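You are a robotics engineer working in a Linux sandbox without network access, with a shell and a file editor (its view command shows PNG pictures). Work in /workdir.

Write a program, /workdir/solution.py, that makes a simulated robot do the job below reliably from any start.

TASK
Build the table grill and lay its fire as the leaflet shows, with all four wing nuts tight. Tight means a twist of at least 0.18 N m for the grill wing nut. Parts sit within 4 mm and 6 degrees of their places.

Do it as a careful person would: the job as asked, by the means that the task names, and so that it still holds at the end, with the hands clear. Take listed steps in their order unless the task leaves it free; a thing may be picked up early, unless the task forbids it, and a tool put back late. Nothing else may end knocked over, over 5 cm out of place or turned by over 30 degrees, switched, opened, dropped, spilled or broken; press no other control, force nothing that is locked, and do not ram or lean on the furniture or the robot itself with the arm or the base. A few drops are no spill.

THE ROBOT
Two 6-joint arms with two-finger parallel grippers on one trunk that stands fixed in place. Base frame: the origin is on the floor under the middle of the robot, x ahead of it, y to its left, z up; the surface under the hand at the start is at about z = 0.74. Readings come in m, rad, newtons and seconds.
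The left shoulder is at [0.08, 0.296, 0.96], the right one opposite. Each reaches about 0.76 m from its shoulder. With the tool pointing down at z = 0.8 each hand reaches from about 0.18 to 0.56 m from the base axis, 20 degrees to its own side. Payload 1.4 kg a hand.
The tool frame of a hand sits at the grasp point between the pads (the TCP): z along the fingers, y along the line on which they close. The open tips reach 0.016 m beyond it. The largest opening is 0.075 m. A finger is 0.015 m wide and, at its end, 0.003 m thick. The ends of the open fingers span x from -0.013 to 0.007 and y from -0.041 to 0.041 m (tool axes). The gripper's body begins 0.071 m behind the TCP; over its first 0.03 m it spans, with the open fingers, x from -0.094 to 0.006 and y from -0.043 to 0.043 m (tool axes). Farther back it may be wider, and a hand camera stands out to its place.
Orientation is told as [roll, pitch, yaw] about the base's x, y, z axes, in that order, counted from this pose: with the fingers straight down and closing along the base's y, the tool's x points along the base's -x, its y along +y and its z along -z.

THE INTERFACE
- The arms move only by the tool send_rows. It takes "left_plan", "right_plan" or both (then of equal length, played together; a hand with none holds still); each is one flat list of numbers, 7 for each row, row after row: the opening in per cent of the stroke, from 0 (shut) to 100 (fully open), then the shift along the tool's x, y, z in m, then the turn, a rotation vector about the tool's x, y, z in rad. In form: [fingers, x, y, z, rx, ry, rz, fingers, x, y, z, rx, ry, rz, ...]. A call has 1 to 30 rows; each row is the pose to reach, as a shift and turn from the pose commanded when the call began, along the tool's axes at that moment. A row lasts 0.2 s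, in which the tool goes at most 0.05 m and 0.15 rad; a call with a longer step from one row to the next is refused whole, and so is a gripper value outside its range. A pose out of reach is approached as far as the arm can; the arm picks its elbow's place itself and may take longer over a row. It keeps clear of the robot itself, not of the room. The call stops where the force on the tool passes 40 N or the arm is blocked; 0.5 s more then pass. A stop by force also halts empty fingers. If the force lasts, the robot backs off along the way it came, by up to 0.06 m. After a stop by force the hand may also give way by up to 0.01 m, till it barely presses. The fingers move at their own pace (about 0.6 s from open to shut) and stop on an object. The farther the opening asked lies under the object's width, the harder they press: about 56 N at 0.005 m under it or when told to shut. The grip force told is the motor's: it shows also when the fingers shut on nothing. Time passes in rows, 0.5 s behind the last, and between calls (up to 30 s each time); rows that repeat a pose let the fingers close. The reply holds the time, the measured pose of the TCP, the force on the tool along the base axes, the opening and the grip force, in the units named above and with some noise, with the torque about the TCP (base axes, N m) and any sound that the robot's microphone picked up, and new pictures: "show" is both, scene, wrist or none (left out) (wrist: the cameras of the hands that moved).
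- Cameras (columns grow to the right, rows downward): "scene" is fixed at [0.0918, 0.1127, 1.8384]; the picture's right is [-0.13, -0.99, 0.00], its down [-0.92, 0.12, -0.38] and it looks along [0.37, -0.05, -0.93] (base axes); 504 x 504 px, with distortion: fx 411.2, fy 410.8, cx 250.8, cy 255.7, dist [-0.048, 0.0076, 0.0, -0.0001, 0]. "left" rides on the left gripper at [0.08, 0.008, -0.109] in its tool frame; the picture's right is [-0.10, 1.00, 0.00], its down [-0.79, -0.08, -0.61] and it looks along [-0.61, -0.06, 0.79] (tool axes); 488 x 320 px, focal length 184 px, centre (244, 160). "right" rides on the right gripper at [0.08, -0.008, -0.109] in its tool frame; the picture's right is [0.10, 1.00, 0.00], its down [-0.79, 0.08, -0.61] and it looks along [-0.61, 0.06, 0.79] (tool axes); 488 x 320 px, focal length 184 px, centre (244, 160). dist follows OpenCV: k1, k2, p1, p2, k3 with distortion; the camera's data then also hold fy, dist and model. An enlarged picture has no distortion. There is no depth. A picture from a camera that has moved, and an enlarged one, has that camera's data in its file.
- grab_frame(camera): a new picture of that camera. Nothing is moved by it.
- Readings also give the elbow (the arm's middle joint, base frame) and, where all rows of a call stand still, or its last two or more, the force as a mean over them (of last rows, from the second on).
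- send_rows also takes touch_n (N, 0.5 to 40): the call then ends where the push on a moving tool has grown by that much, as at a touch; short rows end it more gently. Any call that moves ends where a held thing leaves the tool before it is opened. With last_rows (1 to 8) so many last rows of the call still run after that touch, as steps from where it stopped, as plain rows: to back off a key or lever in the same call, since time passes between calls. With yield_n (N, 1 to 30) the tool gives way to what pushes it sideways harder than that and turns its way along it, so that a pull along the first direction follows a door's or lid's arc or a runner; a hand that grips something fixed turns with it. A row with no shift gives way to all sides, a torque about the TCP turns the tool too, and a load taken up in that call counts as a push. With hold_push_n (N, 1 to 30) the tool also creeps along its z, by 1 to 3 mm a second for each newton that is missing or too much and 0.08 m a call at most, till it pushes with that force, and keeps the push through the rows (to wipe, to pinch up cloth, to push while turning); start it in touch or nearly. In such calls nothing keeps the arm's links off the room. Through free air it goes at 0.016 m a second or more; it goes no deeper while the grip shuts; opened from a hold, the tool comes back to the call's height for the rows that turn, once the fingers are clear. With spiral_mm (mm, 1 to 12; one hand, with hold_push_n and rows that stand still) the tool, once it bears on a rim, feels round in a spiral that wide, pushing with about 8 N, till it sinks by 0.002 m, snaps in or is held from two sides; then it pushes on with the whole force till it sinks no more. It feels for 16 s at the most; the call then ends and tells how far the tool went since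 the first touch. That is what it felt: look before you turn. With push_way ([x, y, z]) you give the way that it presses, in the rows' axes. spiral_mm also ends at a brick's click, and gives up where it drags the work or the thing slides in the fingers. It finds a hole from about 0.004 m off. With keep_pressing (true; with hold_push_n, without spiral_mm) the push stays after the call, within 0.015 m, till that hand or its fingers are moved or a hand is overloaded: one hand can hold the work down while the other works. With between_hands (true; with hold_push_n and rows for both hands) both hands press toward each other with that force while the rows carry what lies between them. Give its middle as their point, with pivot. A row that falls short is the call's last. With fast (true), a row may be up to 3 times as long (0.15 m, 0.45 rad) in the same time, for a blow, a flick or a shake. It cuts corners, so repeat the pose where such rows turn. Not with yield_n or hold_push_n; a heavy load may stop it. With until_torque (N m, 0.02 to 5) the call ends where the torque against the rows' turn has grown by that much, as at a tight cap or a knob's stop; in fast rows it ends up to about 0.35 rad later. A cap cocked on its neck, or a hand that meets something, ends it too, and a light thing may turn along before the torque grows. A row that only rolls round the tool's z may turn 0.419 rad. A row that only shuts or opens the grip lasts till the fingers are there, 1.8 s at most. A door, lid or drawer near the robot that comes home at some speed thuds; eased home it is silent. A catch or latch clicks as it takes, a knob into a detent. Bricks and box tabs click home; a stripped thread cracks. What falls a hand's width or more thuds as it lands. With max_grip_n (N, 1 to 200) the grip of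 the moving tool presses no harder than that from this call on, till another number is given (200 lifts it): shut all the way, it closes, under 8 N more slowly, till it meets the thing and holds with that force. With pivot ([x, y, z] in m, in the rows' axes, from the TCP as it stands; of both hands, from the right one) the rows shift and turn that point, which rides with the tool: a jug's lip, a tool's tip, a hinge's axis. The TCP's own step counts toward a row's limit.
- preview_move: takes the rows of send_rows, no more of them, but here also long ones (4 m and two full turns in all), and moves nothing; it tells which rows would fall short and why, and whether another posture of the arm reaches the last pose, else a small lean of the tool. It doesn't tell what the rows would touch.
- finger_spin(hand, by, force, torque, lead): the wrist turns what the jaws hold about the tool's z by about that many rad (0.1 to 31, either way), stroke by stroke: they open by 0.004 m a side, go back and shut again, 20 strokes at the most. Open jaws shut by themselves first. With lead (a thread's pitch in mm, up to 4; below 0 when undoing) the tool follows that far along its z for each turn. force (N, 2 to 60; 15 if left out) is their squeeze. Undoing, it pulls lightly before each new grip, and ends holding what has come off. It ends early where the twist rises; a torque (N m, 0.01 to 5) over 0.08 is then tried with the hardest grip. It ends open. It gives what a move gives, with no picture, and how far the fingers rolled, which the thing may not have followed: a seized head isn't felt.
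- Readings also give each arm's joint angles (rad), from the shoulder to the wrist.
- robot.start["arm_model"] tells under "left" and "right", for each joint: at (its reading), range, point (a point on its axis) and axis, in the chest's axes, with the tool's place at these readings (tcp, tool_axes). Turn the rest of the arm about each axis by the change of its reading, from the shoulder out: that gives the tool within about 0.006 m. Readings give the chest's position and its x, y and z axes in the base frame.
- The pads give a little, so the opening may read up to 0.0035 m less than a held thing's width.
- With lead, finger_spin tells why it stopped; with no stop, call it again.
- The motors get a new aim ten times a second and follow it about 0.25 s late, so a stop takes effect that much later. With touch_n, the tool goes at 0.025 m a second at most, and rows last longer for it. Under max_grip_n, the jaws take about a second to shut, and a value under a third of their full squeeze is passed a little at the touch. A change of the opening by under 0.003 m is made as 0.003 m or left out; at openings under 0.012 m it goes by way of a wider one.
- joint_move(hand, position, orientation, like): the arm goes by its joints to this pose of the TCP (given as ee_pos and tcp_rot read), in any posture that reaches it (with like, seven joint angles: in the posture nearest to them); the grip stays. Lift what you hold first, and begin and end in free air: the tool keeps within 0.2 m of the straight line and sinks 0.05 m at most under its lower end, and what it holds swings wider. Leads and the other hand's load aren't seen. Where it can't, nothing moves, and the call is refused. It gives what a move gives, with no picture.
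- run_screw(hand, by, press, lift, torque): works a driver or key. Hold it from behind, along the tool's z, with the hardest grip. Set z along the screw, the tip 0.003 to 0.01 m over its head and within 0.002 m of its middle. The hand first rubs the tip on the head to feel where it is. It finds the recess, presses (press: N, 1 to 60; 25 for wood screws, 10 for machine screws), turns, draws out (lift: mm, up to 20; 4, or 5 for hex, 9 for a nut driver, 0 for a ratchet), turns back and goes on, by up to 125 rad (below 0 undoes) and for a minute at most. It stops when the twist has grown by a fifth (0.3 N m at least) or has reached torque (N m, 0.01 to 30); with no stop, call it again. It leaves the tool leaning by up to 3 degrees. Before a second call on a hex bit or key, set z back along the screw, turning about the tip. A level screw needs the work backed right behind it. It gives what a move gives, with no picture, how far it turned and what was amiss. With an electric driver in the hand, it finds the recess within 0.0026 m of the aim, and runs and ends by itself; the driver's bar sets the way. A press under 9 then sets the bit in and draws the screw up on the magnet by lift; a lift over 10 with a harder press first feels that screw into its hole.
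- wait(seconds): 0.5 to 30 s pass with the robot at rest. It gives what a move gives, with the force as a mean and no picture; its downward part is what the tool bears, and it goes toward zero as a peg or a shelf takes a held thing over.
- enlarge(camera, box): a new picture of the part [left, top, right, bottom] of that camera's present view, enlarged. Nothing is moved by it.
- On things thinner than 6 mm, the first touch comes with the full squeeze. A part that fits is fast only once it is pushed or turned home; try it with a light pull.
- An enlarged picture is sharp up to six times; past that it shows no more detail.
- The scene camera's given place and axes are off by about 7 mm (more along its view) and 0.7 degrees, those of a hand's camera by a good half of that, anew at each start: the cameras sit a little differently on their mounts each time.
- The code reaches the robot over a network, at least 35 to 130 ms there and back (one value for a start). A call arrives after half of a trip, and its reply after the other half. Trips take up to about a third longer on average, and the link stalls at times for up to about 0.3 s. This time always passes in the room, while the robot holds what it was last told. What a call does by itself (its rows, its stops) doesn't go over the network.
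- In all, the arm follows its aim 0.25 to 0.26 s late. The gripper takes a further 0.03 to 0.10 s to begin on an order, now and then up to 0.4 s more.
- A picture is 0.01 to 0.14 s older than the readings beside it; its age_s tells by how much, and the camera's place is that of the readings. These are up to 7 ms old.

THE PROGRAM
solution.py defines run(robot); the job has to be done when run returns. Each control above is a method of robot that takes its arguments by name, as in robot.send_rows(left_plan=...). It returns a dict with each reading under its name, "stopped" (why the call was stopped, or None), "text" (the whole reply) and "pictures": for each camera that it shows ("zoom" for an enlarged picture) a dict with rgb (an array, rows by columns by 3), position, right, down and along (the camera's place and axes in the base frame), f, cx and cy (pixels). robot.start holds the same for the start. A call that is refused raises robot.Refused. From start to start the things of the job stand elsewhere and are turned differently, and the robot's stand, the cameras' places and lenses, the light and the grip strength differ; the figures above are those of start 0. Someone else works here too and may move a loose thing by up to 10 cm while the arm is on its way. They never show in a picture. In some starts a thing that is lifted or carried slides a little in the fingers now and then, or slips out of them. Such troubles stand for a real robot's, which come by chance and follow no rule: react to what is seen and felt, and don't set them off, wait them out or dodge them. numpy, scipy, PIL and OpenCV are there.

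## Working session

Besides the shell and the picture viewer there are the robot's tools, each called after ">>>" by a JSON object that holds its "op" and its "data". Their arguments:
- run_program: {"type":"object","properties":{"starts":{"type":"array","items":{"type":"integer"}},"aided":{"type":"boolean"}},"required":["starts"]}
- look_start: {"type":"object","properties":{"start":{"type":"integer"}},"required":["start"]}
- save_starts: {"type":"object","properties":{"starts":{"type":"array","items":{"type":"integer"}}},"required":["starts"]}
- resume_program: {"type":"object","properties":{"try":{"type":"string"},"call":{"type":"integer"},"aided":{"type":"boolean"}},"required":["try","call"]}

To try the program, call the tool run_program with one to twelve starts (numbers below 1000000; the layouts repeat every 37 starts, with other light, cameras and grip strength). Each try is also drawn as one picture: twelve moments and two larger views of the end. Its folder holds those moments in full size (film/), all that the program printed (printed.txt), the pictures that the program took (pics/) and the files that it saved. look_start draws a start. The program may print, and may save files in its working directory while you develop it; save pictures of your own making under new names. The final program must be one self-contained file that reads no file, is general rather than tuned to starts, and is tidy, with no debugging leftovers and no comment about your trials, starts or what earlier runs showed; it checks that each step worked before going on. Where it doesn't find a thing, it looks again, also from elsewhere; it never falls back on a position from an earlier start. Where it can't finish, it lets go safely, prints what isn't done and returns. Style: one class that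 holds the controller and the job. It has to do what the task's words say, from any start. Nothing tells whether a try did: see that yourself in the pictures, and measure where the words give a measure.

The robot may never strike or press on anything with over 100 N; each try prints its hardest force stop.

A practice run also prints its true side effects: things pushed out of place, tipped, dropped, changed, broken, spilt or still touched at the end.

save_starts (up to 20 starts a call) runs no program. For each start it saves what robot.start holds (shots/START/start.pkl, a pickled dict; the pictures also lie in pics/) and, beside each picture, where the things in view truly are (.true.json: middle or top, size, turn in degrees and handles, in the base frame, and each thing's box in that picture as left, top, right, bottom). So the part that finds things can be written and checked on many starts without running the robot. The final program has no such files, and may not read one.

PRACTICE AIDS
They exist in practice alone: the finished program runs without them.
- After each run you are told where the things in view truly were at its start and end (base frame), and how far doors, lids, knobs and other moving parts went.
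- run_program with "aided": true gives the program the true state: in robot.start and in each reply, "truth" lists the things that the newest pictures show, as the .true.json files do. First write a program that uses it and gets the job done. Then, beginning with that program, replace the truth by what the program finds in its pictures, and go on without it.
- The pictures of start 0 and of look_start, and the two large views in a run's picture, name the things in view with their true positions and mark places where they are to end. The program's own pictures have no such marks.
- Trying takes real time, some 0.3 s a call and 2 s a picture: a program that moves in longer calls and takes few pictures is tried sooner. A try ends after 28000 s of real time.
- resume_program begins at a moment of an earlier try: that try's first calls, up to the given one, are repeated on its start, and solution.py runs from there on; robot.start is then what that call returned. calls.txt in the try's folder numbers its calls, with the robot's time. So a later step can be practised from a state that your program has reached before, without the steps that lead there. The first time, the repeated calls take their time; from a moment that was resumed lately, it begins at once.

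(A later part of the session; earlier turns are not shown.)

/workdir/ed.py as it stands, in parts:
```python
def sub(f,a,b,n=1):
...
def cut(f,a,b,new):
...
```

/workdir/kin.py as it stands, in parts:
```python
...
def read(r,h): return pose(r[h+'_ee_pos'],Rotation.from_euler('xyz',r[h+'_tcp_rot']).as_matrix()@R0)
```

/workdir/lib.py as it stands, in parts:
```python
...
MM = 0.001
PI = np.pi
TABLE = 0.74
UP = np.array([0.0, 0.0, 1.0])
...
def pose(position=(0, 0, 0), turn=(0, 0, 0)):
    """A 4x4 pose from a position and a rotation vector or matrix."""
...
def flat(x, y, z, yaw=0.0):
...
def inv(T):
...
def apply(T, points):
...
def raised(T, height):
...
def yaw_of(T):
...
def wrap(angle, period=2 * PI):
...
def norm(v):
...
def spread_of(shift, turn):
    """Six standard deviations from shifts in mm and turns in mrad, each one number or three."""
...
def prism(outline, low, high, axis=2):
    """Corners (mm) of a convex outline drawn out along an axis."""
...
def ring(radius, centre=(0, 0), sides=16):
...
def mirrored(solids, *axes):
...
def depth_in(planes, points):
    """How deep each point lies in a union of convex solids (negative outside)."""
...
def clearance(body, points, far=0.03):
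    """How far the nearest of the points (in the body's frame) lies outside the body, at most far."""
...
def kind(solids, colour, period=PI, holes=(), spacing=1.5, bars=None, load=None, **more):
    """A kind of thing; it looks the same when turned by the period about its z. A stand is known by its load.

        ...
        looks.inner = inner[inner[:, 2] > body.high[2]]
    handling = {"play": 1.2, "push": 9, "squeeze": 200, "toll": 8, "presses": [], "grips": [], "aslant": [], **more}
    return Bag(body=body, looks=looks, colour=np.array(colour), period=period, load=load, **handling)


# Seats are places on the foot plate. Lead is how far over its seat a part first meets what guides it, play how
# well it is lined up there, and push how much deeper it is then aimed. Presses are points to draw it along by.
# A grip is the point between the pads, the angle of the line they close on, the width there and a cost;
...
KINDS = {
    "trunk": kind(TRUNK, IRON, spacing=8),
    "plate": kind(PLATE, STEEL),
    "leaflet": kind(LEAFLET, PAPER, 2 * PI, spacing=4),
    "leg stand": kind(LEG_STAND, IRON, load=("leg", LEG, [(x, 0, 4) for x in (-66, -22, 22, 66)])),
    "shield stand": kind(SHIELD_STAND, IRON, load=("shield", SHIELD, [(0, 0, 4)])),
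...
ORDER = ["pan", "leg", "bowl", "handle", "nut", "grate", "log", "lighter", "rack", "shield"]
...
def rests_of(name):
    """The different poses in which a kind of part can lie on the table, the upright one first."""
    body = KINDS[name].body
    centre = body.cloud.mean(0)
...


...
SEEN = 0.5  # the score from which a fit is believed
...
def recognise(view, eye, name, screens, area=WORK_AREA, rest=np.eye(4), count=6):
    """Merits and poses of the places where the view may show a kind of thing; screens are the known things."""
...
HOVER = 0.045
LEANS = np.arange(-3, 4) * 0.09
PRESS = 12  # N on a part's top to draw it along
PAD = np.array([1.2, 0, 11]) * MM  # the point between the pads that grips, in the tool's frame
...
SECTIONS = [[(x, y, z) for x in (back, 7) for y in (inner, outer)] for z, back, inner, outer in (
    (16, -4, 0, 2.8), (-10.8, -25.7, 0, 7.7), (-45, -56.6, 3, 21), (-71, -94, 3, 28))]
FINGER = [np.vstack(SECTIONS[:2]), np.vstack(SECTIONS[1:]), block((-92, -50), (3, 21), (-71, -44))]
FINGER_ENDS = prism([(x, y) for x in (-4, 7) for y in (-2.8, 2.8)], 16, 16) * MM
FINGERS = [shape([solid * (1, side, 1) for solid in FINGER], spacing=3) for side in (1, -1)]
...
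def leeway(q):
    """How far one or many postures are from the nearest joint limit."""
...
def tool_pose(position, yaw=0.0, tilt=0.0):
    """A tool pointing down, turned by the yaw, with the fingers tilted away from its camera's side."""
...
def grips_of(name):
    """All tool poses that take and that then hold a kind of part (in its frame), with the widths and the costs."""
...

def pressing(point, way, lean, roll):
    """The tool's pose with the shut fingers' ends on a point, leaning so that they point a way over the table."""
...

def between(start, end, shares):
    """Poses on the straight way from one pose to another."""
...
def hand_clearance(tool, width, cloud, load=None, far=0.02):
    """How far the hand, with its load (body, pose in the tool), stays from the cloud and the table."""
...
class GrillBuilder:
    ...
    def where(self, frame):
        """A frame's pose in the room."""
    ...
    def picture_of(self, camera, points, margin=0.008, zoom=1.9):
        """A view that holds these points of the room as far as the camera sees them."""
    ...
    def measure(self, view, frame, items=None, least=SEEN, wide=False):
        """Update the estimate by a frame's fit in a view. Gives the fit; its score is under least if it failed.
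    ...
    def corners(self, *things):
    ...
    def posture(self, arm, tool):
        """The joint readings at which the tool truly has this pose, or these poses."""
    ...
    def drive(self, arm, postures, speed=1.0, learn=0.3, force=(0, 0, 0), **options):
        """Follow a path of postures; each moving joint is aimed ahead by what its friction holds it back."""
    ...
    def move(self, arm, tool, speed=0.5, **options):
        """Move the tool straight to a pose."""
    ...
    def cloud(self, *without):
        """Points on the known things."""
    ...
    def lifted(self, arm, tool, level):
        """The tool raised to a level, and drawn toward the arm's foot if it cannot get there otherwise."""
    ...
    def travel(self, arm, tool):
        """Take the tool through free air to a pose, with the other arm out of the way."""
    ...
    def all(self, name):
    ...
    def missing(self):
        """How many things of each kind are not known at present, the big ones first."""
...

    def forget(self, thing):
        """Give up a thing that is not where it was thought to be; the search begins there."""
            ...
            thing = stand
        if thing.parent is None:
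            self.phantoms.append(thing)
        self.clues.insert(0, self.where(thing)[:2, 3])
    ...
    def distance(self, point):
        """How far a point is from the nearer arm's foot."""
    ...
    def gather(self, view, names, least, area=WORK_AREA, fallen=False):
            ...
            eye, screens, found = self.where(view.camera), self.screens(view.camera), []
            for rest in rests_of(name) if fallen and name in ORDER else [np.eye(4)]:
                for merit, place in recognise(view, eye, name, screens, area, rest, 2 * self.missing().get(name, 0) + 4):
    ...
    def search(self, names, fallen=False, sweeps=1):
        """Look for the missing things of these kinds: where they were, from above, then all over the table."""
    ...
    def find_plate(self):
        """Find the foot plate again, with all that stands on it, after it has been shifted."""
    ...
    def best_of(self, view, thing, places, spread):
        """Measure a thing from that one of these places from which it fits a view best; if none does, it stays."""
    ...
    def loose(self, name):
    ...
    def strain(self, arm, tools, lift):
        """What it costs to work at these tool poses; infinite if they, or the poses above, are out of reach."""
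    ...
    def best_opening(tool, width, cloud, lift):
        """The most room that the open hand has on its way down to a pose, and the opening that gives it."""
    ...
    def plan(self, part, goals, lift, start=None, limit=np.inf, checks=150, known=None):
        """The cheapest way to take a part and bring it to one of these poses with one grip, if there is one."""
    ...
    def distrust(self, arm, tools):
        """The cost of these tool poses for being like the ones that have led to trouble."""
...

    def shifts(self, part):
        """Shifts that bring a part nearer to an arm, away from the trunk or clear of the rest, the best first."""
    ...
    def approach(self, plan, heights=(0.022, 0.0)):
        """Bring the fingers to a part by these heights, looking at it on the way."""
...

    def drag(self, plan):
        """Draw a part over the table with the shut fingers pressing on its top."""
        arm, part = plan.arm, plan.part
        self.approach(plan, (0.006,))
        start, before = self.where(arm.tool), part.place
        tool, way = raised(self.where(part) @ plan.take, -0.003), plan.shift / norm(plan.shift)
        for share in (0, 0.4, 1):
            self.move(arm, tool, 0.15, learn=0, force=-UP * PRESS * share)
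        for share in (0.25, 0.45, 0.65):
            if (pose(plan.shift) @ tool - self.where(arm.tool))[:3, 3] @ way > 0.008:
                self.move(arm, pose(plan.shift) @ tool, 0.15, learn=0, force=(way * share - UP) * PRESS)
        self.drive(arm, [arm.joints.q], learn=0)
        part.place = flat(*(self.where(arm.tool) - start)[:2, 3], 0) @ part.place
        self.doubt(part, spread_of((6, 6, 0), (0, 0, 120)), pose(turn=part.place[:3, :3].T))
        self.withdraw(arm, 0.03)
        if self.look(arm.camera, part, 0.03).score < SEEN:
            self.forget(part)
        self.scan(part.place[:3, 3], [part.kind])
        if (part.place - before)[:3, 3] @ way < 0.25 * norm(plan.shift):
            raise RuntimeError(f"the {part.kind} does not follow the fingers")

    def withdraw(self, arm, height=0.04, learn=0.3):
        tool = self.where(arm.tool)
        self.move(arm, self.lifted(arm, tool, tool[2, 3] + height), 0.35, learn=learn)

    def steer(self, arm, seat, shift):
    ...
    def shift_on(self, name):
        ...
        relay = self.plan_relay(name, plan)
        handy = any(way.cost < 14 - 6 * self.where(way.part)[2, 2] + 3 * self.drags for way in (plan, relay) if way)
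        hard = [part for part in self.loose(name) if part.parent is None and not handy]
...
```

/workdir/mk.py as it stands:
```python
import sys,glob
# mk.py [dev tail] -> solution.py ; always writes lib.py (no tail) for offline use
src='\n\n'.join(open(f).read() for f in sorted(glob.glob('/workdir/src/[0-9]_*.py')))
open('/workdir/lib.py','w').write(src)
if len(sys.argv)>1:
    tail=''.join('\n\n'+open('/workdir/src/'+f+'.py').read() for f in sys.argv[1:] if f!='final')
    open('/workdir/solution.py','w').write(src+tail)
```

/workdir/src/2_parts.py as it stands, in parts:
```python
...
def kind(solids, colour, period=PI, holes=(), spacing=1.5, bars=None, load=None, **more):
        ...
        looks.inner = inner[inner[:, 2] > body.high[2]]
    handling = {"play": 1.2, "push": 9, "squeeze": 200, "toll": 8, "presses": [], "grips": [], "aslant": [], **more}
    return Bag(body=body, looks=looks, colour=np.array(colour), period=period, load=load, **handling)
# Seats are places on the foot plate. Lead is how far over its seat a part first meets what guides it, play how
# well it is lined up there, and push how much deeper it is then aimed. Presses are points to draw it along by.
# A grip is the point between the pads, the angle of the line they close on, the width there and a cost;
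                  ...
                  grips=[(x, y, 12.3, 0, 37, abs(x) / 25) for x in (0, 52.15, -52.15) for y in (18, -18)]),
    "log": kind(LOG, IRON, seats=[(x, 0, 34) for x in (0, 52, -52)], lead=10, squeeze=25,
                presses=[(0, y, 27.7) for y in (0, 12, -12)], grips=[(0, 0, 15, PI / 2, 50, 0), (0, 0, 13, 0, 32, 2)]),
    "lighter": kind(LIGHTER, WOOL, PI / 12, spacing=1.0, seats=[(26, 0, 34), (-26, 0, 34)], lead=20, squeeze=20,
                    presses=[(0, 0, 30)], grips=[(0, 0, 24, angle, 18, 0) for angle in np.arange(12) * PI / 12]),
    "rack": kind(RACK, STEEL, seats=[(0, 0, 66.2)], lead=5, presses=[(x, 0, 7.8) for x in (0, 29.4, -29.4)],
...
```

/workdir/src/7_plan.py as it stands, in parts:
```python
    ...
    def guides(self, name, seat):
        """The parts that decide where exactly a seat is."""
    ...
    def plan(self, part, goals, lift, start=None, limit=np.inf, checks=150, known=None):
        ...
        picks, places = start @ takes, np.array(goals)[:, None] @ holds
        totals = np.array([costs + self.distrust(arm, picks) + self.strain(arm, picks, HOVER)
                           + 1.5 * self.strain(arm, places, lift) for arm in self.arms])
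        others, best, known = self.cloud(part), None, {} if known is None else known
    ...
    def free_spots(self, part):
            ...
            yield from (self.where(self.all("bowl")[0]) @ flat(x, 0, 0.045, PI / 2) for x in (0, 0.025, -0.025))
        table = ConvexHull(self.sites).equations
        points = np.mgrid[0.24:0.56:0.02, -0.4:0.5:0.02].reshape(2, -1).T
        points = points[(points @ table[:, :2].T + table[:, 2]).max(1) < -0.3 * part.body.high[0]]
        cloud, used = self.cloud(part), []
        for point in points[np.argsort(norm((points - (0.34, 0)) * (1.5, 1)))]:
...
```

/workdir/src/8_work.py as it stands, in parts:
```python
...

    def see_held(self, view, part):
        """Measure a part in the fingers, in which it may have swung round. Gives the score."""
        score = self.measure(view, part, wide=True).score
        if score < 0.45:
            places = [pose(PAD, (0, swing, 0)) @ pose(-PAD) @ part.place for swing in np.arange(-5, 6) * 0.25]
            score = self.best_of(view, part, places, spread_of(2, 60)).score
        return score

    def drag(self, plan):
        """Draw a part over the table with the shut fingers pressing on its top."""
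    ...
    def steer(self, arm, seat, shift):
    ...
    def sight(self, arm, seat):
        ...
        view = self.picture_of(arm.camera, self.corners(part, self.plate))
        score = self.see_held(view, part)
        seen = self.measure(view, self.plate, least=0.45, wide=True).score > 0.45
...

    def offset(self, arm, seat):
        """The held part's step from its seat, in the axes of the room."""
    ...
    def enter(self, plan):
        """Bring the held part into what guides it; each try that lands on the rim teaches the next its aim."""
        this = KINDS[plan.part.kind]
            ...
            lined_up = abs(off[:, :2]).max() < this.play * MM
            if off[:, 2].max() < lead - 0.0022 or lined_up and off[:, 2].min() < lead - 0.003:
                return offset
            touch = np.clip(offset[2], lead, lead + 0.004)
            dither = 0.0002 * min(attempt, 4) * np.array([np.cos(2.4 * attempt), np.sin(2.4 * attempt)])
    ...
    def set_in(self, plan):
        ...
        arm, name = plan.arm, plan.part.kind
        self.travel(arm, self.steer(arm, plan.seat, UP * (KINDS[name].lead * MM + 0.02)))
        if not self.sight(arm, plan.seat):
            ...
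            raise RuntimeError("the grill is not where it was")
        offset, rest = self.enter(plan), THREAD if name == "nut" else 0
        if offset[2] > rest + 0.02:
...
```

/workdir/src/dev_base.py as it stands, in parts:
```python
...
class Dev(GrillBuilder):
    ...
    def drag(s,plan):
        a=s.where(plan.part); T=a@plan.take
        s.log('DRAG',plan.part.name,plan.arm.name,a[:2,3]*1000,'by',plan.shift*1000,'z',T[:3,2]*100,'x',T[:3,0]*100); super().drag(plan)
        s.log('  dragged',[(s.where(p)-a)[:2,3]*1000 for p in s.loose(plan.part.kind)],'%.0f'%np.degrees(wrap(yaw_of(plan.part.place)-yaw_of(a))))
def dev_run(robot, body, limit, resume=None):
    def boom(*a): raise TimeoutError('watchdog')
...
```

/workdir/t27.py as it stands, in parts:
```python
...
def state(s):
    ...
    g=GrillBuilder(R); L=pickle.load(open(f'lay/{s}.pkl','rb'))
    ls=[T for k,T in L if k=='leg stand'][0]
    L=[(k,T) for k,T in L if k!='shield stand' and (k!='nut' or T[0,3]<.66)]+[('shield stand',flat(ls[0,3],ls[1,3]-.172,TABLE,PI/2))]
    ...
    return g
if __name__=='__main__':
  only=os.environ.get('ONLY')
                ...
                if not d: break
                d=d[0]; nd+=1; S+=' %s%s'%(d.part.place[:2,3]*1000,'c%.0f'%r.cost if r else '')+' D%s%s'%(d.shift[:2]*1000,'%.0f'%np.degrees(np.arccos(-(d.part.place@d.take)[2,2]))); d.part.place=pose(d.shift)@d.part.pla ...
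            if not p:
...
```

```bash
cd /workdir; cp -r src /tmp/src_bak_2340; cat > e1.py <<'E'
from ed import *
import re
s=open('src/7_plan.py').read()
i=s.index('    def shifts(self, part):')
s=s[:i]+'''    def shifts(self, part, way):
        """Shifts a way that bring a part nearer to an arm, off the trunk or clear of the rest, with their costs."""
        start, choices, toll = self.where(part), [], 0
        others = self.cloud(part, *self.all("trunk")) * (1, 1, 0) + (0, 0, TABLE + 0.003)
        fixed = self.cloud(*(thing for thing in self.things if thing.kind in ORDER and not thing.parent))

        def awkward(place):
            room = max(clearance(part.body, apply(inv(place), others)), 0)
            return max(self.distance(place[:3, 3]) - 0.44, 0) + 3 * max(0.232 - place[0, 3], 0) - room, room

        before, first_room = awkward(start)
        for shift in np.outer(np.arange(1, 9) * 0.01, way):
            if clearance(part.body, apply(inv(pose(shift) @ start), fixed)) < 0.003:
                break
            after, room = awkward(pose(shift) @ start)
            toll += 0 if room >= min(first_room, 0.002) else 0.02
            if after < before - 0.012:
                choices.append((30 * (after + toll + 0.1 * norm(shift)), shift))
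        return sorted(choices, key=lambda choice: choice[0])[::3]

    def hooks(self, part, way):
        """Arms and tool poses with the shut fingers behind an upper edge of a part, with their costs.

        A square edge on the part's middle line is best, and fingers that stand steep against it.
        """
        start, choices = self.where(part), []
        points = apply(start, part.body.cloud)
        tips = points[points[:, 2] > points[:, 2].max() - 0.001] - HOOK * way
        gaps = -depth_in(part.body.planes, apply(inv(start), tips - 0.002 * UP))
        tips, gaps = tips[gaps > 0.0045], gaps[gaps > 0.0045]
        spots = np.reshape([pose(tips[norm(tips - tip) < 0.009].mean(0)) for tip in tips[::4]], (-1, 4, 4))
        aside = np.cross(spots[:, :3, 3] - points.mean(0), way)[:, 2] / part.body.high[:2].max()
        for arm, lean, roll in product(self.arms, np.arange(12) * 0.1, np.arange(8) * PI / 4):
            for heading in np.arctan2(*(start - arm.foot)[1::-1, 3]), PI:
                turn = pointing(heading, lean, roll)
                tools = spots @ turn
                room = np.minimum(leeway(self.posture(arm, tools)), leeway(self.posture(arm, raised(tools, 0.03))))
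                costs = (300 * (HOOK - gaps[::4]) + 2 * abs(aside) + 2 * riding(turn, way) ** 2 + lean ** 2
                         + 3 * (0.25 - room).clip(0) + self.distrust(arm, tools))
                reached = sorted(np.flatnonzero(room > 0.035), key=costs.item)
                choices += [(costs[i], arm, tools[i], riding(turn, way)) for i in reached[:6:2]]
        return sorted(choices, key=lambda choice: choice[0])[:80]

    def plan_drag(self, part):
        """The arm, the tool's pose at a part (in its frame) and the shift with which to draw it to a handier place."""
        others, choices = self.cloud(part), []
        for way in np.c_[ring(1.0), np.zeros(len(ring(1.0)))]:
            shifts = self.shifts(part, way)
            choices += product(shifts, self.hooks(part, way) if shifts else ())
        for (_, shift), (_, arm, tool, ride) in sorted(choices, key=lambda choice: choice[0][0] + choice[1][0]):
            tools = np.array([pose(shift * share - UP * HOOK * (1 - ride)) @ tool for share in np.linspace(0, 1.1, 5)])
            if leeway(self.posture(arm, tools)).min() > 0.03:
                if all(hand_clearance(tool, 0, others) > 0.002 for tool in tools):
                    return Bag(arm=arm, part=part, take=inv(self.where(part)) @ tool, shift=shift, opening=0,
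                               press=ride * min(5 + 100 * part.body.high[:2].max(), 12))
        return None
'''
open('src/7_plan.py','w').write(s)
cut('4_arm.py','def pressing(','def between(','''def pointing(heading, lean, roll):
    """The tool's pose with the shut fingers' ends on the origin, leaning so that they point along a heading."""
    turn = pose(turn=lean * np.array([np.sin(heading), -np.cos(heading), 0])) @ tool_pose((0, 0, 0), heading + roll)
    ends = apply(turn, FINGER_ENDS)
    return pose(-ends[ends[:, 2] < ends[:, 2].min() + 0.0005].mean(0)) @ turn


def riding(tool, way):
    """How much (0 to 1) fingers that end on the origin tend to ride up on an edge when they move a way."""
    roots = apply(tool, FINGER_ROOTS)
    return np.sin(np.arctan2(roots @ way, roots[:, 2]).max().clip(0, PI / 2)) ** 2


''')
sub('4_arm.py','FINGER_ENDS = prism([(x, y) for x in (-4, 7) for y in (-2.8, 2.8)], 16, 16) * MM','FINGER_ENDS, FINGER_ROOTS = [np.vstack(mirrored([np.array(section)], 1)) * MM for section in SECTIONS[:2]]')
sub('4_arm.py',"PRESS = 12  # N on a part's top to draw it along","HOOK = 0.008  # how far behind and below an edge the fingers' ends go to draw a part along")
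cut('8_work.py','    def drag(self, plan):','    def withdraw(','''    def drag(self, plan):
        """Draw a part over the table with the shut fingers behind one of its upper edges, and find it again."""
        arm, part = plan.arm, plan.part
        self.approach(plan, (0.006,))
        tool, way = raised(part.place @ plan.take, -HOOK), plan.shift / norm(plan.shift)
        goal = pose(plan.shift + way * HOOK / 2) @ tool
        stopped = self.move(arm, tool, 0.15, learn=0, force=-UP * plan.press / 2)
        for pull in (0.5, 2, 4):
            if not stopped and (goal - self.where(arm.tool))[:3, 3] @ way > 0.008:
                stopped = self.move(arm, goal, 0.15, learn=0, force=way * pull + (0.4 * way - UP) * plan.press)
        self.drive(arm, [arm.joints.q], learn=0)
        before, part.place = part.place, flat(*(self.where(arm.tool) - tool)[:2, 3], 0) @ part.place
        self.withdraw(arm, 0.03)
        self.forget(part, False)
        self.search([part.kind], True, 0)
        if any(norm((other.place - before)[:2, 3]) < 0.004 for other in self.loose(part.kind)):
            raise RuntimeError(f"the {part.kind} does not follow the fingers")

''')
sub('8_work.py','''        self.move(arm, self.lifted(arm, tool, tool[2, 3] + height), 0.35, learn=learn)
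''','''        if self.move(arm, self.lifted(arm, tool, tool[2, 3] + height), 0.35, learn=learn):
            self.move(arm, tool @ pose((0, 0, -height)), 0.2, learn=0)
''')
sub('8_work.py','''    def withdraw(self, arm, height=0.04, learn=0.3):
''','''    def withdraw(self, arm, height=0.04, learn=0.3):
        """Lift the hand or, if it is caught, draw it back along its fingers."""
''')
sub('8_work.py','+ 3 * self.drags','+ 2 * self.drags')
cut('6_find.py','    def forget(self, thing):','        stand = ','''    def forget(self, thing, mistaken=True):
        """Give up a thing, to look for it first where it was thought to be, and warily if that was mistaken."""
''')
sub('6_find.py','''        if thing.parent is None:
            self.phantoms''','''        if mistaken and thing.parent is None:
            self.phantoms''')
cut('6_find.py','            for rest in rests_of(name) if fallen','                body = KINDS','''            phantoms, count = [old.place for old in self.phantoms if old.kind == name], self.missing().get(name, 0)
            for rest in rests_of(name) if fallen and name in ORDER else [np.eye(4)]:
                for merit, place in recognise(view, eye, name, screens, area, rest, 2 * count + 4):
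                    errors = sum(norm((old - place)[:2, 3]) + abs(old - place)[2, 2] / 20 < 0.025 for old in phantoms)
                    found.append((merit - 0.12 * min(errors, 2), place, rest))
            for merit, place, rest in sorted(found, key=lambda find: 0.1 * (find[2][2, 2] < 0.99) - find[0]):
''')
s=open('src/2_parts.py').read()
s=s.replace('"presses": [], ','').replace(' Presses are points to draw it along by.','')
s=re.sub(r'\n +presses=\[[^\]]*\],\n','\n',s)
s=re.sub(r', presses=\[[^\]]*\],\n',',\n',s)
s=re.sub(r'presses=\[[^\]]*\], ','',s)
open('src/2_parts.py','w').write(s)
E
cat ed.py; python3 e1.py; python3 mk.py; grep -n "press" lib.py | cut -c1-130; grep -n "def ring" -A4 lib.py; grep -n "def mirrored" -A6 lib.py
sed -i 's/8+3\*nd/8+2*nd/g' t27.py
python3 - <<'E'
s=open('/workdir/t27.py').read()
s=s.replace("""; d.part.place=pose(d.shift)@d.part.place""","""; S+='@%s p%.0f'%(apply(d.take,(0.0015,0,.016))*1000,d.press); d.part.place=pose(d.shift)@d.part.place""")
open('/workdir/t27.py','w').write(s)
E
(ONLY=grate,bowl timeout 500 python3 t27.py 7 16 17 21 24 6 > /tmp/a.txt 2>&1 &  ONLY=log,handle,nut timeout 500 python3 t27.py 6 9 18 5 23 14 > /tmp/b.txt 2>&1; wait); cat /tmp/a.txt /tmp/b.txt | sed 's/  */ /g; s/\. / /g;s/\.\]/]/g'
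```

```text
def sub(f,a,b,n=1):
    s=open('/workdir/src/'+f).read(); assert s.count(a)>=1,(f,a); open('/workdir/src/'+f,'w').write(s.replace(a,b,n))
def cut(f,a,b,new):
    s=open('/workdir/src/'+f).read(); i=s.index(a); j=s.index(b,i) if b else len(s); open('/workdir/src/'+f,'w').write(s[:i]+new+s[j:])
7:from contextlib import suppress
1060:        with suppress(self.robot.Refused):
1588:                               press=ride * min(5 + 100 * part.body.high[:2].max(), 12))
1651:        One that is taken aslant from a stand would jam there, so it is held lightly and pressed upright till it is
1685:        stopped = self.move(arm, tool, 0.15, learn=0, force=-UP * plan.press / 2)
1688:                stopped = self.move(arm, goal, 0.15, learn=0, force=way * pull + (0.4 * way - UP) * plan.press)
101:def ring(radius, centre=(0, 0), sides=16):
102-    angles = np.arange(sides) * 2 * PI / sides
103-    return np.c_[np.cos(angles), np.sin(angles)] * radius + centre
104-
105-
106:def mirrored(solids, *axes):
107-    for axis in axes:
108-        solids = solids + [s * np.where(np.arange(3) == axis, -1, 1) for s in solids]
109-    return solids
110-
111-
112-def walls(half_x, half_y, thick, z, centre=(0, 0)):
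7: pan leg bow R1 0 han nut gra [ 693 -326] D[-74 31]17@[ 59 -21 16] p3 R4^ 2 log lig rac shi 7s
16: pan leg bow R3 R3 0 han nut gra [ 674 -275] D[-80 0]11@[-59 -16 15] p2 R4^ 2 log lig rac shi 7s
17: pan leg bow [753 560] D[-74 -31]34@[-76 61 46] p6 8L2 han nut gra [ 790 -172] D[-31 -74]52@[ 27 -19 17] p8 [ 759 -246] D[-57 57]40@[-27 -18 17] p6 [ 703 -189] D[-31 -74]29@[ 27 -18 16] p4 [ 672 -263] D[-31 -74]23@[ 27 -12 16] p2 [ 642 -337] D[-50 0]29@[19 39 16] p5 [ 592 -337] D[-35 35]0@[-27 -20 15] p1 [ 556 -302] D[-65 27]11@[22 38 15] p2 NONE[ 492 -275] log lig rac shi 23s
21: pan leg bow R2 1 han nut gra [ 651 -165] D[-80 0]11@[-59 -14 15] p2 R5^ 2 log lig rac shi 7s
24: pan leg bow R1 0 han nut ? ? gra [ 676 -394] D[-74 -31]23@[56 15 17] p2 R5^ 2 log lig rac shi 7s
6: pan leg bow [714 438]c9 D[-74 -31]23@[-73 6 46] p4 R3 0 han nut gra R3 2 log lig rac shi 6s
6: pan leg bow han 3 1 nut 4 2 1 1 gra log R0 2 R0 1 [ 669 -333] D[-80 0]34@[-10 -35 29] p4 R1 0 lig rac shi 40s
9: pan leg bow han 2 2 nut 1 1 1 1 gra log R0 0 R0 0 NONE[606 39] lig rac shi 14s
18: pan leg bow han 1 R1 1 nut 1 1 1 1 gra log R0 1 R4 0 [725 -84] D[-57 -57]52@[-18 -1 30] p6 R7 0 lig rac shi 19s
5: pan leg bow han NONE[184 93] NONE[ 194 -103] nut 1 1 1 ? gra log 1 0 2 lig rac shi 18s
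23: pan leg bow han R1 1 [500 -35] D[-15 -37]6@[ 4 -77 14] p1 NONE[485 -72] nut 1 1 1 2 gra log 1 R1 0 R3 0 lig rac shi 20s
14: pan leg bow han 1 1 nut 1 [209 271] D[30 0]23@[-26 2 19] p2 1 ? ? gra log 1 2 R0 0 lig rac shi 7s
```

```bash
cd /workdir; cat > t41.py <<'E'
from t27 import *
def plot(g,tag):
    im=np.full((380,700,3),255,np.uint8); P=lambda p:(int((0.76-p[1])*500),int((0.87-p[0])*500))
    for t in g.things:
        if t.kind=='leaflet': continue
        for p in apply(g.where(t),t.body.cloud)[::3]: cv2.circle(im,P(p),0,(90,90,90))
        cv2.putText(im,t.kind[:3],P(g.where(t)[:3,3]),0,.4,(0,0,255))
    for a in g.arms:
        for r in (.52,.68): cv2.circle(im,P(a.foot[:3,3]),int(r*500),(255,150,150))
    cv2.putText(im,str(tag),(5,20),0,.7,(0,0,0)); return im
if __name__=='__main__':
    I=[plot(state(int(s)),s) for s in sys.argv[1:]]
    cv2.imwrite('v/b.png',np.vstack([np.hstack(I[i:i+2]) for i in range(0,len(I),2)]))
E
python3 t41.py 17 9 5 23
```

```text
(no output)
```

View /workdir/v/b.png

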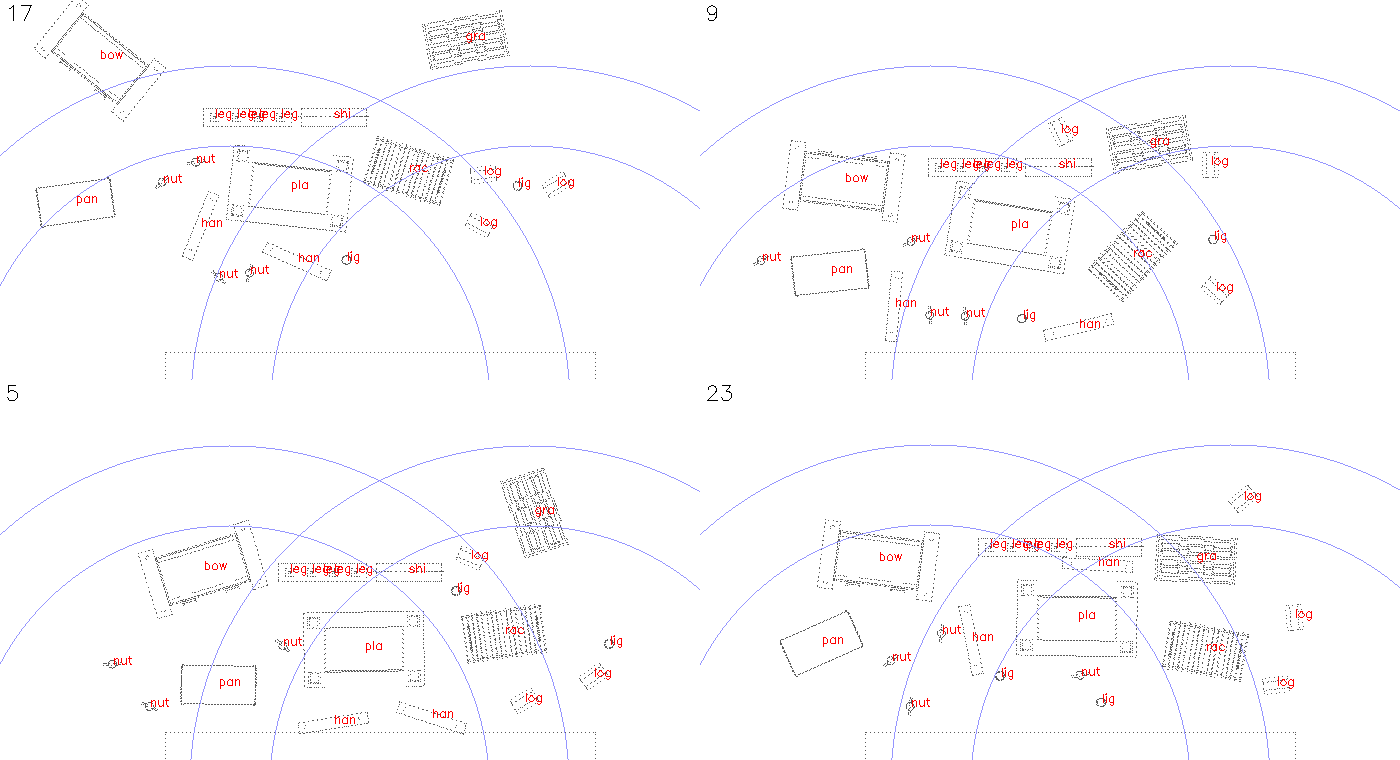

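```bash
cd /workdir; cat > t42.py <<'E'
from t27 import *
np.set_printoptions(precision=1)
def upto(s,name):
    g=state(s)
    for n in ORDER[:ORDER.index(name)]:
        for part in g.loose(n):
            seat=g.seats(n)[0][0]; part.parent=g.plate; part.place=seat.copy(); part.seat=seat
    return g
if __name__=='__main__':
  name=sys.argv[1]
  for s in map(int,sys.argv[2:]):
    g=upto(s,name); part=g.loose(name)[0]; takes,holds,widths,costs=grips_of(name); others=g.cloud(part); S=f'{s} plate {g.plate.place[:2,3]*1000} {np.degrees(wrap(yaw_of(g.plate.place)-PI/2,PI)):.0f}'
    for seats in g.seats(name):
      R=[]
      for arm in g.arms:
        for seat in seats[:1]:
            goal=g.goal(name,seat); lift=KINDS[name].lead*MM+.02; c=costs+1.5*g.strain(arm,goal@holds,lift)
            for i in np.argsort(c)[:40]:
                if c[i]<99: R.append((c[i],arm.name[0],apply(holds[i],PAD)[:2]*1000,np.degrees(np.arcsin(-holds[i][2,0])),g.best_opening(goal@holds[i],widths[i],np.vstack([others,apply(goal,part.body.cloud)]),lift)[0]*1000))
      R.sort(key=lambda r:r[0]); S+=' | '+' '.join('%.1f%s%s t%.0f r%.1f;'%r for r in ([r for r in R if r[4]>1][:2] or R[:8]))
    print(S)
E
timeout 500 python3 t42.py grate $(seq 0 24) | sed 's/  */ /g'
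```

```text
0 plate [464. 54.] 0 | 0.1l[ 0. 18.] t8 r2.2; 0.2l[ 0. 18.] t0 r2.3;
1 plate [400. 121.] -3 | 0.0l[ 0. -18.] t0 r2.3; 0.1l[ 0. -18.] t-7 r1.8;
2 plate [476. 143.] 1 | 0.0l[ 0. -18.] t0 r2.3; 0.1l[ 0. -18.] t8 r2.2;
3 plate [364. 94.] -3 | 0.0l[ 0. -18.] t0 r2.3; 0.1l[ 0. -18.] t-7 r1.8;
4 plate [411. 110.] 0 | 0.0l[ 0. -18.] t0 r2.3; 0.1l[ 0. -18.] t-7 r1.8;
5 plate [331. 32.] 1 | 0.0l[ 0. 18.] t0 r2.3; 0.0r[ 0. 18.] t0 r2.3;
6 plate [509. 73.] 1 | 0.1l[ 0. -18.] t8 r2.2; 0.4l[ 0. -18.] t15 r1.9;
7 plate [443. -34.] 20 | 0.0r[ 0. 18.] t0 r2.3; 0.1r[ 0. 18.] t8 r2.2;
8 plate [491. 65.] -8 | 0.1l[ 0. -18.] t8 r2.2; 0.4l[ 0. 18.] t15 r1.1;
9 plate [415. 140.] -9 | 0.0l[ 0. -18.] t0 r2.3; 0.1l[ 0. -18.] t-7 r1.8;
10 plate [511. 14.] 1 | 0.7l[ 0. -18.] t15 r1.9; 1.1r[ 0. -18.] t23 r1.5;
11 plate [403. -28.] 2 | 0.0r[ 0. -18.] t0 r2.3; 0.1r[ 0. -18.] t8 r2.2;
12 plate [392. 43.] -4 | 0.0l[ 0. -18.] t0 r2.3; 0.1l[ 0. -18.] t-7 r1.8;
13 plate [450. 153.] 17 | 0.0l[ 0. -18.] t0 r2.3; 0.1l[ 0. -18.] t-7 r1.8;
14 plate [394. 210.] 4 | 0.0l[ 0. -18.] t0 r2.3; 0.1l[ 0. -18.] t-7 r1.8;
15 plate [457. 40.] 6 | 0.1l[ 0. -18.] t8 r2.2; 0.2l[ 0. -18.] t0 r2.3;
16 plate [431. 71.] 4 | 0.0l[ 0. -18.] t0 r2.3; 0.1l[ 0. -18.] t8 r2.2;
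17 plate [493. 180.] -6 | 0.0l[ 0. -18.] t0 r2.3; 0.1l[ 0. -18.] t8 r2.2;
18 plate [425. 148.] 3 | 0.0l[ 0. -18.] t0 r2.3; 0.1l[ 0. -18.] t-7 r1.8;
19 plate [371. 175.] 8 | 0.0l[ 0. -18.] t0 r2.3; 0.1l[ 0. -18.] t-7 r1.8;
20 plate [402. -41.] 3 | 0.0r[ 0. -18.] t0 r2.3; 0.1r[ 0. -18.] t8 r2.2;
21 plate [427. 122.] 0 | 0.0l[ 0. -18.] t0 r2.3; 0.1l[ 0. -18.] t-7 r1.8;
22 plate [431. 110.] 2 | 0.0l[ 0. -18.] t0 r2.3; 0.1l[ 0. -18.] t-7 r1.8;
23 plate [393. 6.] -1 | 0.0l[ 0. -18.] t0 r2.3; 0.0r[ 0. -18.] t0 r2.3;
24 plate [370. 103.] 1 | 0.0l[ 0. -18.] t0 r2.3; 0.1l[ 0. -18.] t-7 r1.8;
```

```bash
cd /workdir; python3 - <<'E'
from t27 import *
np.set_printoptions(precision=0)
o=[]
for s in range(25):
    g=state(s); T=g.all('leg stand')[0].place; S=np.array([t.place[:2,3] for t in g.things if t.kind in ORDER and not t.parent])
    o.append('%d: %s %.1f %s %s'%(s,T[:2,3]*1000,np.degrees(wrap(yaw_of(T)-PI/2,PI)),(S.min(0)-T[:2,3])*1000,(S.max(0)-T[:2,3])*1000))
print('; '.join(o).replace('. ',' ').replace('.]',']'))
E
python3 mont.py v/b.jpg 2 1 shots/17/pics/000_scene.png shots/5/pics/000_scene.png
```

```text
0: [585 165] 0.0 [-323 -527] [  5 398]; 1: [535 215] 0.0 [-325 -518] [ 75 331]; 2: [585 215] 0.0 [-322 -588] [ 33 402]; 3: [535 115] 0.0 [-308 -557] [ 53 437]; 4: [535 215] 0.0 [-320 -541] [ 41 429]; 5: [485 115] 0.0 [-301 -573] [119 420]; 6: [635 165] 0.0 [-308 -529] [ 79 328]; 7: [585  65] 0.0 [-311 -575] [108 315]; 8: [635 115] 0.0 [-327 -530] [ 22 401]; 9: [535 215] 0.0 [-320 -486] [ 71 423]; 10: [635 115] 0.0 [-328 -603] [ 27 396]; 11: [535  65] 0.0 [-287 -593] [102 405]; 12: [535 115] 0.0 [-314 -632] [119 422]; 13: [585 215] 0.0 [-323 -532] [  7 357]; 14: [535 265] 0.0 [-326 -590] [ 77 337]; 15: [585 115] 0.0 [-324 -577] [107 408]; 16: [585 165] 0.0 [-324 -544]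 [ 89 315]; 17: [635 265] 0.0 [-319 -618] [155 344]; 18: [535 215] 0.0 [-314 -560] [190 375]; 19: [535 215] 0.0 [-310 -636] [ 70 312]; 20: [535  65] 0.0 [-299 -588] [116 411]; 21: [585 215] 0.0 [-336 -597] [ 66 427]; 22: [535 215] 0.0 [-321 -524] [ 81 371]; 23: [535 115] 0.0 [-318 -544] [ 97 402]; 24: [535 115] 0.0 [-314 -563] [141 422]
```

View /workdir/v/b.jpg

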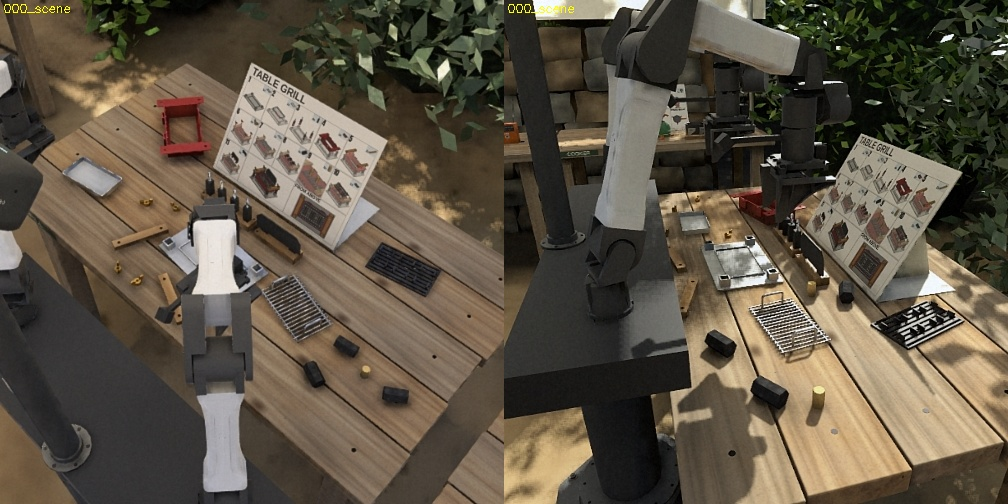

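```bash
cd /workdir; cat > e2.py <<'E'
from ed import *
cut('7_plan.py','    def hooks(self','    def plan_drag(','''    def hooks(self, part, way):
        """Arms and tool poses from which the shut fingers draw a part a way, with their costs and how they ride up.

        Steep fingers behind a square upper edge on the part's middle line are best; pressing on its top is worst.
        """
        start, choices = self.where(part), []
        points = apply(start, part.body.cloud)
        tops = points[points[:, 2] > points[:, 2].max() - 0.001]
        gaps, behind, solid = [-depth_in(part.body.planes, apply(inv(start), probes - 0.002 * UP))
                               for probes in (tops - HOOK * way, tops - 0.014 * way, [tops.mean(0)])]
        free = np.minimum(gaps, behind) > 0.0045
        tips = tops[free] - HOOK * way
        tips = np.array([tops.mean(0), *(tips[norm(tips - tip) < 0.009].mean(0) for tip in tips[::4])])
        hooked = np.arange(len(tips)) > 0
        tolls = (np.r_[3 if solid < 0.009 else np.inf, 500 * (HOOK - gaps[free][::4])]
                 + 2 * abs(np.cross(tips - points.mean(0), way)[:, 2]) / part.body.high[:2].max())
        for arm, lean, roll in product(self.arms, np.arange(12) * 0.1, np.arange(8) * PI / 4):
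            for heading in np.arctan2(*(start - arm.foot)[1::-1, 3]), PI:
                turn = pointing(heading, lean, roll)
                tools = np.tile(turn, (len(tips), 1, 1))
                tools[:, :3, 3] += tips - np.outer(hooked, way) * ((apply(turn, FINGER_ENDS) @ way).max() - 0.002)
                room = np.minimum(leeway(self.posture(arm, tools)), leeway(self.posture(arm, raised(tools, 0.03))))
                rides = np.where(hooked, riding(turn, way), 1)
                costs = tolls + 2 * rides ** 2 + lean ** 2 + 3 * (0.25 - room).clip(0) + self.distrust(arm, tools)
                reached = sorted(np.flatnonzero((room > 0.035) & (costs < np.inf)), key=costs.item)
                choices += [(costs[i], arm, tools[i], rides[i]) for i in {*reached[:4:3], *reached[-1:]}]
        return sorted(choices, key=lambda choice: choice[0])

''')
cut('7_plan.py','        others, choices = self.cloud(part), []\n        for way',None,'''        others, best = self.cloud(part), Bag(cost=np.inf)
        others = others[norm(others - self.where(part)[:3, 3]) < 0.35]
        for way in np.c_[ring(1.0), np.zeros(16)]:
            shifts = self.shifts(part, way)
            for toll, arm, tool, ride in self.hooks(part, way) if shifts else ():
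                low = raised(tool, -HOOK * (1 - ride))
                for cost, shift in shifts if toll + min(cost for cost, _ in shifts) < best.cost else ():
                    moved = pose(shift * 1.1) @ low
                    if leeway(self.posture(arm, moved)) < 0.03 or hand_clearance(moved, 0, others, far=0.003) < 0.002:
                        break
                    if toll + cost < best.cost:
                        best = Bag(cost=toll + cost, arm=arm, part=part, take=inv(part.place) @ tool, shift=shift,
                                   opening=0, press=ride * min(4 + 170 * part.body.high[:2].min(), 12))
        return best if best.cost < np.inf else None
''')
cut('7_plan.py','        before, first_room = awkward(start)','    def hooks(','''        before, first_room = awkward(start)
        for shift in np.outer(np.arange(9) * 0.01, way):
            if shift.any() and clearance(part.body, apply(inv(pose(shift) @ start), fixed)) < 0.003:
                break
            after, room = awkward(pose(shift) @ start)
            toll += 0 if room >= min(first_room, 0.002) else 0.02
            choices.append((40 * (after + toll + 0.1 * norm(shift)) if after < before - 0.012 else np.inf, shift))
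        return choices if min(cost for cost, _ in choices) < np.inf else []

''')
sub('7_plan.py','"""Shifts a way that bring a part nearer to an arm, off the trunk or clear of the rest, with their costs."""','"""Ever longer shifts of a part with their costs, if any brings it nearer to an arm or clear of the rest."""')
sub('7_plan.py','''        table = ConvexHull(self.sites).equations
''','')
sub('7_plan.py','''        points = points[(points @ table[:, :2].T + table[:, 2]).max(1) < -0.3 * part.body.high[0]]
''','''        inside = np.minimum(points - np.min(self.sites, 0), np.max(self.sites, 0) - points).min(1)
        points = points[inside > 0.3 * part.body.high[0]]
''')
# troubles at the seat
sub('7_plan.py','''        totals = np.array([costs + self.distrust(arm, picks) + self.strain(arm, picks, HOVER)
                           + 1.5 * self.strain(arm, places, lift) for arm in self.arms])''','''        totals = np.array([costs + self.distrust(arm, picks) + self.strain(arm, picks, HOVER)
                           + self.distrust(arm, places) + 1.5 * self.strain(arm, places, lift) for arm in self.arms])''')
cut('8_work.py','        self.travel(arm, self.steer(arm, plan.seat, UP * (KINDS[name].lead','        offset, rest = self.enter','''        above = UP * (KINDS[name].lead * MM + 0.02)
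        self.tried.append((arm, self.goal(name, plan.seat) @ plan.hold))
        self.travel(arm, self.steer(arm, plan.seat, above))
        if not self.sight(arm, plan.seat):
            self.find_plate()
            self.travel(arm, self.steer(arm, plan.seat, above))
''')
cut('8_work.py','    def see_held(','    def drag(','''    def see_held(self, view, part):
        """Measure a part in the fingers, in which it may have swung round. Gives the fit."""
        fit = self.measure(view, part, wide=True)
        if fit.score < 0.45 and len(fit.points):
            places = [pose(PAD, (0, swing, 0)) @ pose(-PAD) @ part.place for swing in np.arange(-5, 6) * 0.25]
            fit.score = self.best_of(view, part, places, spread_of(2, 60)).score
        return fit

''')
cut('8_work.py','        score = self.see_held(view, part)','    def offset(','''        fit = self.see_held(view, part)
        seen = self.measure(view, self.plate, least=0.45, wide=True).score > 0.45
        seen |= any([self.measure(view, guide).score > 0.6 for guide in self.guides(part.kind, seat)])
        # The shield's own hand sees it only on edge.
        for camera in (self.arms[arm.side > 0].camera, self.scene) if part.kind == "shield" else ():
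            view = self.picture_of(camera, self.corners(part, self.plate), 0.015, zoom=5)
            if self.measure(view, self.plate, least=0.45, wide=True).score > 0.45:
                if self.see_held(view, part).score > SEEN:
                    return seen
        hidden = len(fit.points) < 40 and part.kind == "grate"
        if fit.score < 0.4 and not hidden:
            raise RuntimeError(f"the {part.kind} is not seen in the fingers")
        return seen

''')
sub('8_work.py','''            if off[:, 2].max() < lead - 0.0022 or lined_up and off[:, 2].min() < lead - 0.003:
                return offset
''','''            inside = off[:, 2].max() < lead - 0.0022 or lined_up and off[:, 2].min() < lead - 0.003
            if inside and (this.guided or norm(offset[:2]) < 0.0015 + 0.0002 * attempt):
                return offset
''')
sub('8_work.py','each try that lands on the rim teaches','each try that lands beside it teaches')
sub('2_parts.py','"toll": 8, ','"toll": 8, "guided": True, ')
sub('2_parts.py','lead=10, squeeze=25,','lead=10, squeeze=25, guided=False,')
sub('2_parts.py','lead=20, squeeze=20,\n                    ','lead=20, squeeze=20,\n                    push=18, guided=False, ')
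sub('2_parts.py','and push how much deeper it is then aimed.','and push how much deeper it is then aimed; guided parts cannot end off their seats.')
E
python3 e2.py; python3 mk.py
(ONLY=grate,bowl timeout 500 python3 t27.py 7 16 17 21 24 6 > /tmp/a.txt 2>&1 &  ONLY=log,handle,nut timeout 500 python3 t27.py 6 9 18 5 23 14 > /tmp/b.txt 2>&1; wait); cat /tmp/a.txt /tmp/b.txt | sed 's/  */ /g; s/\. / /g;s/\.\]/]/g'; grep -h "see grate" runs/052_start10/log.txt | tail -22 | cut -c1-50 | awk '{printf "%s:%s/%s ",$1,$6,$7}'
```

```text
7: pan leg bow R1 0 han nut gra [ 693 -326] D[-74 31]17@[ 60 -21 16] p3 R4^ 2 log lig rac shi 7s
16: pan leg bow R4 0 han nut gra [ 674 -275] D[-80 0]11@[-61 -16 15] p2 R4^ 2 log lig rac shi 5s
17: pan leg bow [753 560] D[-74 -31]34@[-78 62 46] p6 8L2 han nut gra [ 790 -172] D[-80 0]57@[-34 -4 17] p10 [ 710 -172] D[-57 -57]40@[29 -5 18] p5 R6 2 log lig rac shi 8s
21: pan leg bow R2 1 han nut gra R5 2 log lig rac shi 3s
24: pan leg bow R1 0 han nut ? ? gra [ 676 -394] D[-74 -31]23@[58 16 17] p2 R5^ 2 log lig rac shi 7s
6: pan leg bow [714 438]c9 D[-74 -31]23@[-74 6 46] p4 R3 0 han nut gra R3 2 log lig rac shi 5s
6: pan leg bow han 3 1 nut 4 2 1 1 gra log R0 2 R0 1 [ 669 -333] D[-80 0]34@[ -9 -33 29] p3 R1 0 lig rac shi 34s
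9: pan leg bow han 2 2 nut 1 1 1 1 gra log R0 0 R0 0 [606 39] D[-11 28]34@[17 23 31] p3 [595 67] D[ 0 80]17@[20 -7 29] p4 R3 0 lig rac shi 13s
18: pan leg bow han 1 R1 1 nut 1 1 1 1 gra log R0 1 R4 0 [725 -84] D[-74 -31]52@[-16 1 30] p5 R6 0 lig rac shi 16s
5: pan leg bow han [184 93] D[10 0]34@[-19 1 16] p3 [194 93] D[10 0]29@[-19 1 15] p2 [204 93] D[10 0]23@[-19 1 15] p2 3 [ 194 -103] D[19 46]34@[-11 -80 17] p2 [213 -57] D[ 7 -7]17@[-22 16 15] p1 NONE[220 -64] nut 1 1 1 ? gra log 1 0 2 lig rac shi 39s
23: pan leg bow han R1 1 [500 -35] D[-15 -37]11@[ 0 -80 15] p3 [485 -72] D[ -0 -40]11@[ 6 -82 14] p0 R2 1 nut 1 1 1 2 gra log 1 R1 0 R3 0 lig rac shi 21s
14: pan leg bow han 1 1 nut 1 [209 271] D[30 0]23@[-24 2 19] p2 1 ? ? gra log 1 2 R0 0 lig rac shi 7s
2043:0.66/148 2048:0.63/110 2053:0.66/108 2076:0.50/473 2081:0.52/472 2086:0.49/462 2091:0.50/464 2096:0.48/453 2101:0.54/488 2108:0.52/467 2113:0.55/474 2118:0.53/475 2123:0.53/482 2128:0.51/492 2133:0.52/482 2157:0.50/482 2162:0.54/495 2168:0.51/483 2173:0.56/498 2178:0.53/498 2183:0.54/494 2188:0.55/499 
```

```bash
cd /workdir; cat > e3.py <<'E'
from ed import *
sub('8_work.py','''        hidden = len(fit.points) < 40 and part.kind == "grate"
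        if fit.score < 0.4 and not hidden:''','''        if fit.score < 0.4 and len(fit.points) > 25:  # with fewer edges in view, it is hidden in the bowl''')
sub('8_work.py','if fit.score < 0.45 and len(fit.points):','if fit.score < 0.45 and len(fit.points) > 25:')
sub('7_plan.py','0.232 - place','0.25 - place')
E
python3 e3.py; python3 mk.py
(ONLY=handle timeout 500 python3 t27.py 5 > /tmp/a.txt 2>&1 &  ONLY=nut timeout 500 python3 t27.py 14 > /tmp/b.txt 2>&1; wait); cat /tmp/a.txt /tmp/b.txt | sed 's/  */ /g; s/\. / /g;s/\.\]/]/g'
cat > src/dev_x12.py <<'E'
def body(d):
    d.prepare(); d.nt=0
    for name in ('bowl','handle','nut','grate','log'):
        d.drags=0
        for k in range(7):
            try:
                hard=[p for p in d.loose(name) if not (q:=d.plan(p,[d.where(p)],0)) or q.cost>8+2*d.drags]
                drag=next(filter(None,map(d.plan_drag,hard)),None)
                if not drag:
                    if hard: d.log('NO DRAG',name,[p.place[:2,3]*1000 for p in hard])
                    break
                d.drags+=1; d.drag(drag); d.tried=[]
            except RuntimeError as e:
                d.log('TROUBLE',repr(e)[:150]); d.recover()
    d.finish()
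def run(robot): dev_run(robot,body,1500)
E
python3 - <<'E'
from ed import *
cut('dev_base.py',"        s.log('DRAG'","def dev_run","""        s.log('DRAG',plan.part.name,plan.arm.name,a[:2,3]*1000,'by',plan.shift[:2]*1000,'at',apply(plan.take,(0.0015,0,.016))*1000,'lean %.0f p %.0f'%(np.degrees(np.arccos(-T[2,2])),plan.press))
        old=list(s.things)
        try: super().drag(plan)
        finally: s.log('  dragged',[((s.where(p)-a)[:2,3]*1000,'%.0f'%np.degrees(wrap(yaw_of(p.place)-yaw_of(a),PI))) for p in s.loose(plan.part.kind) if p not in old])
""")
E
python3 mk.py dev_base dev_show dev_x12
```

```text
5: pan leg bow han [184 93] D[10 0]34@[-19 1 16] p3 [194 93] D[10 0]29@[-19 1 15] p2 [204 93] D[10 0]23@[-19 1 15] p2 3 [ 194 -103] D[19 46]34@[-11 -80 17] p2 [213 -57] D[ 7 -7]17@[-22 16 15] p1 NONE[220 -64] nut ? gra log lig rac shi 34s
14: pan leg bow han nut 1 [209 271] D[50 0]23@[-24 2 19] p2 1 ? ? gra log lig rac shi 5s
```

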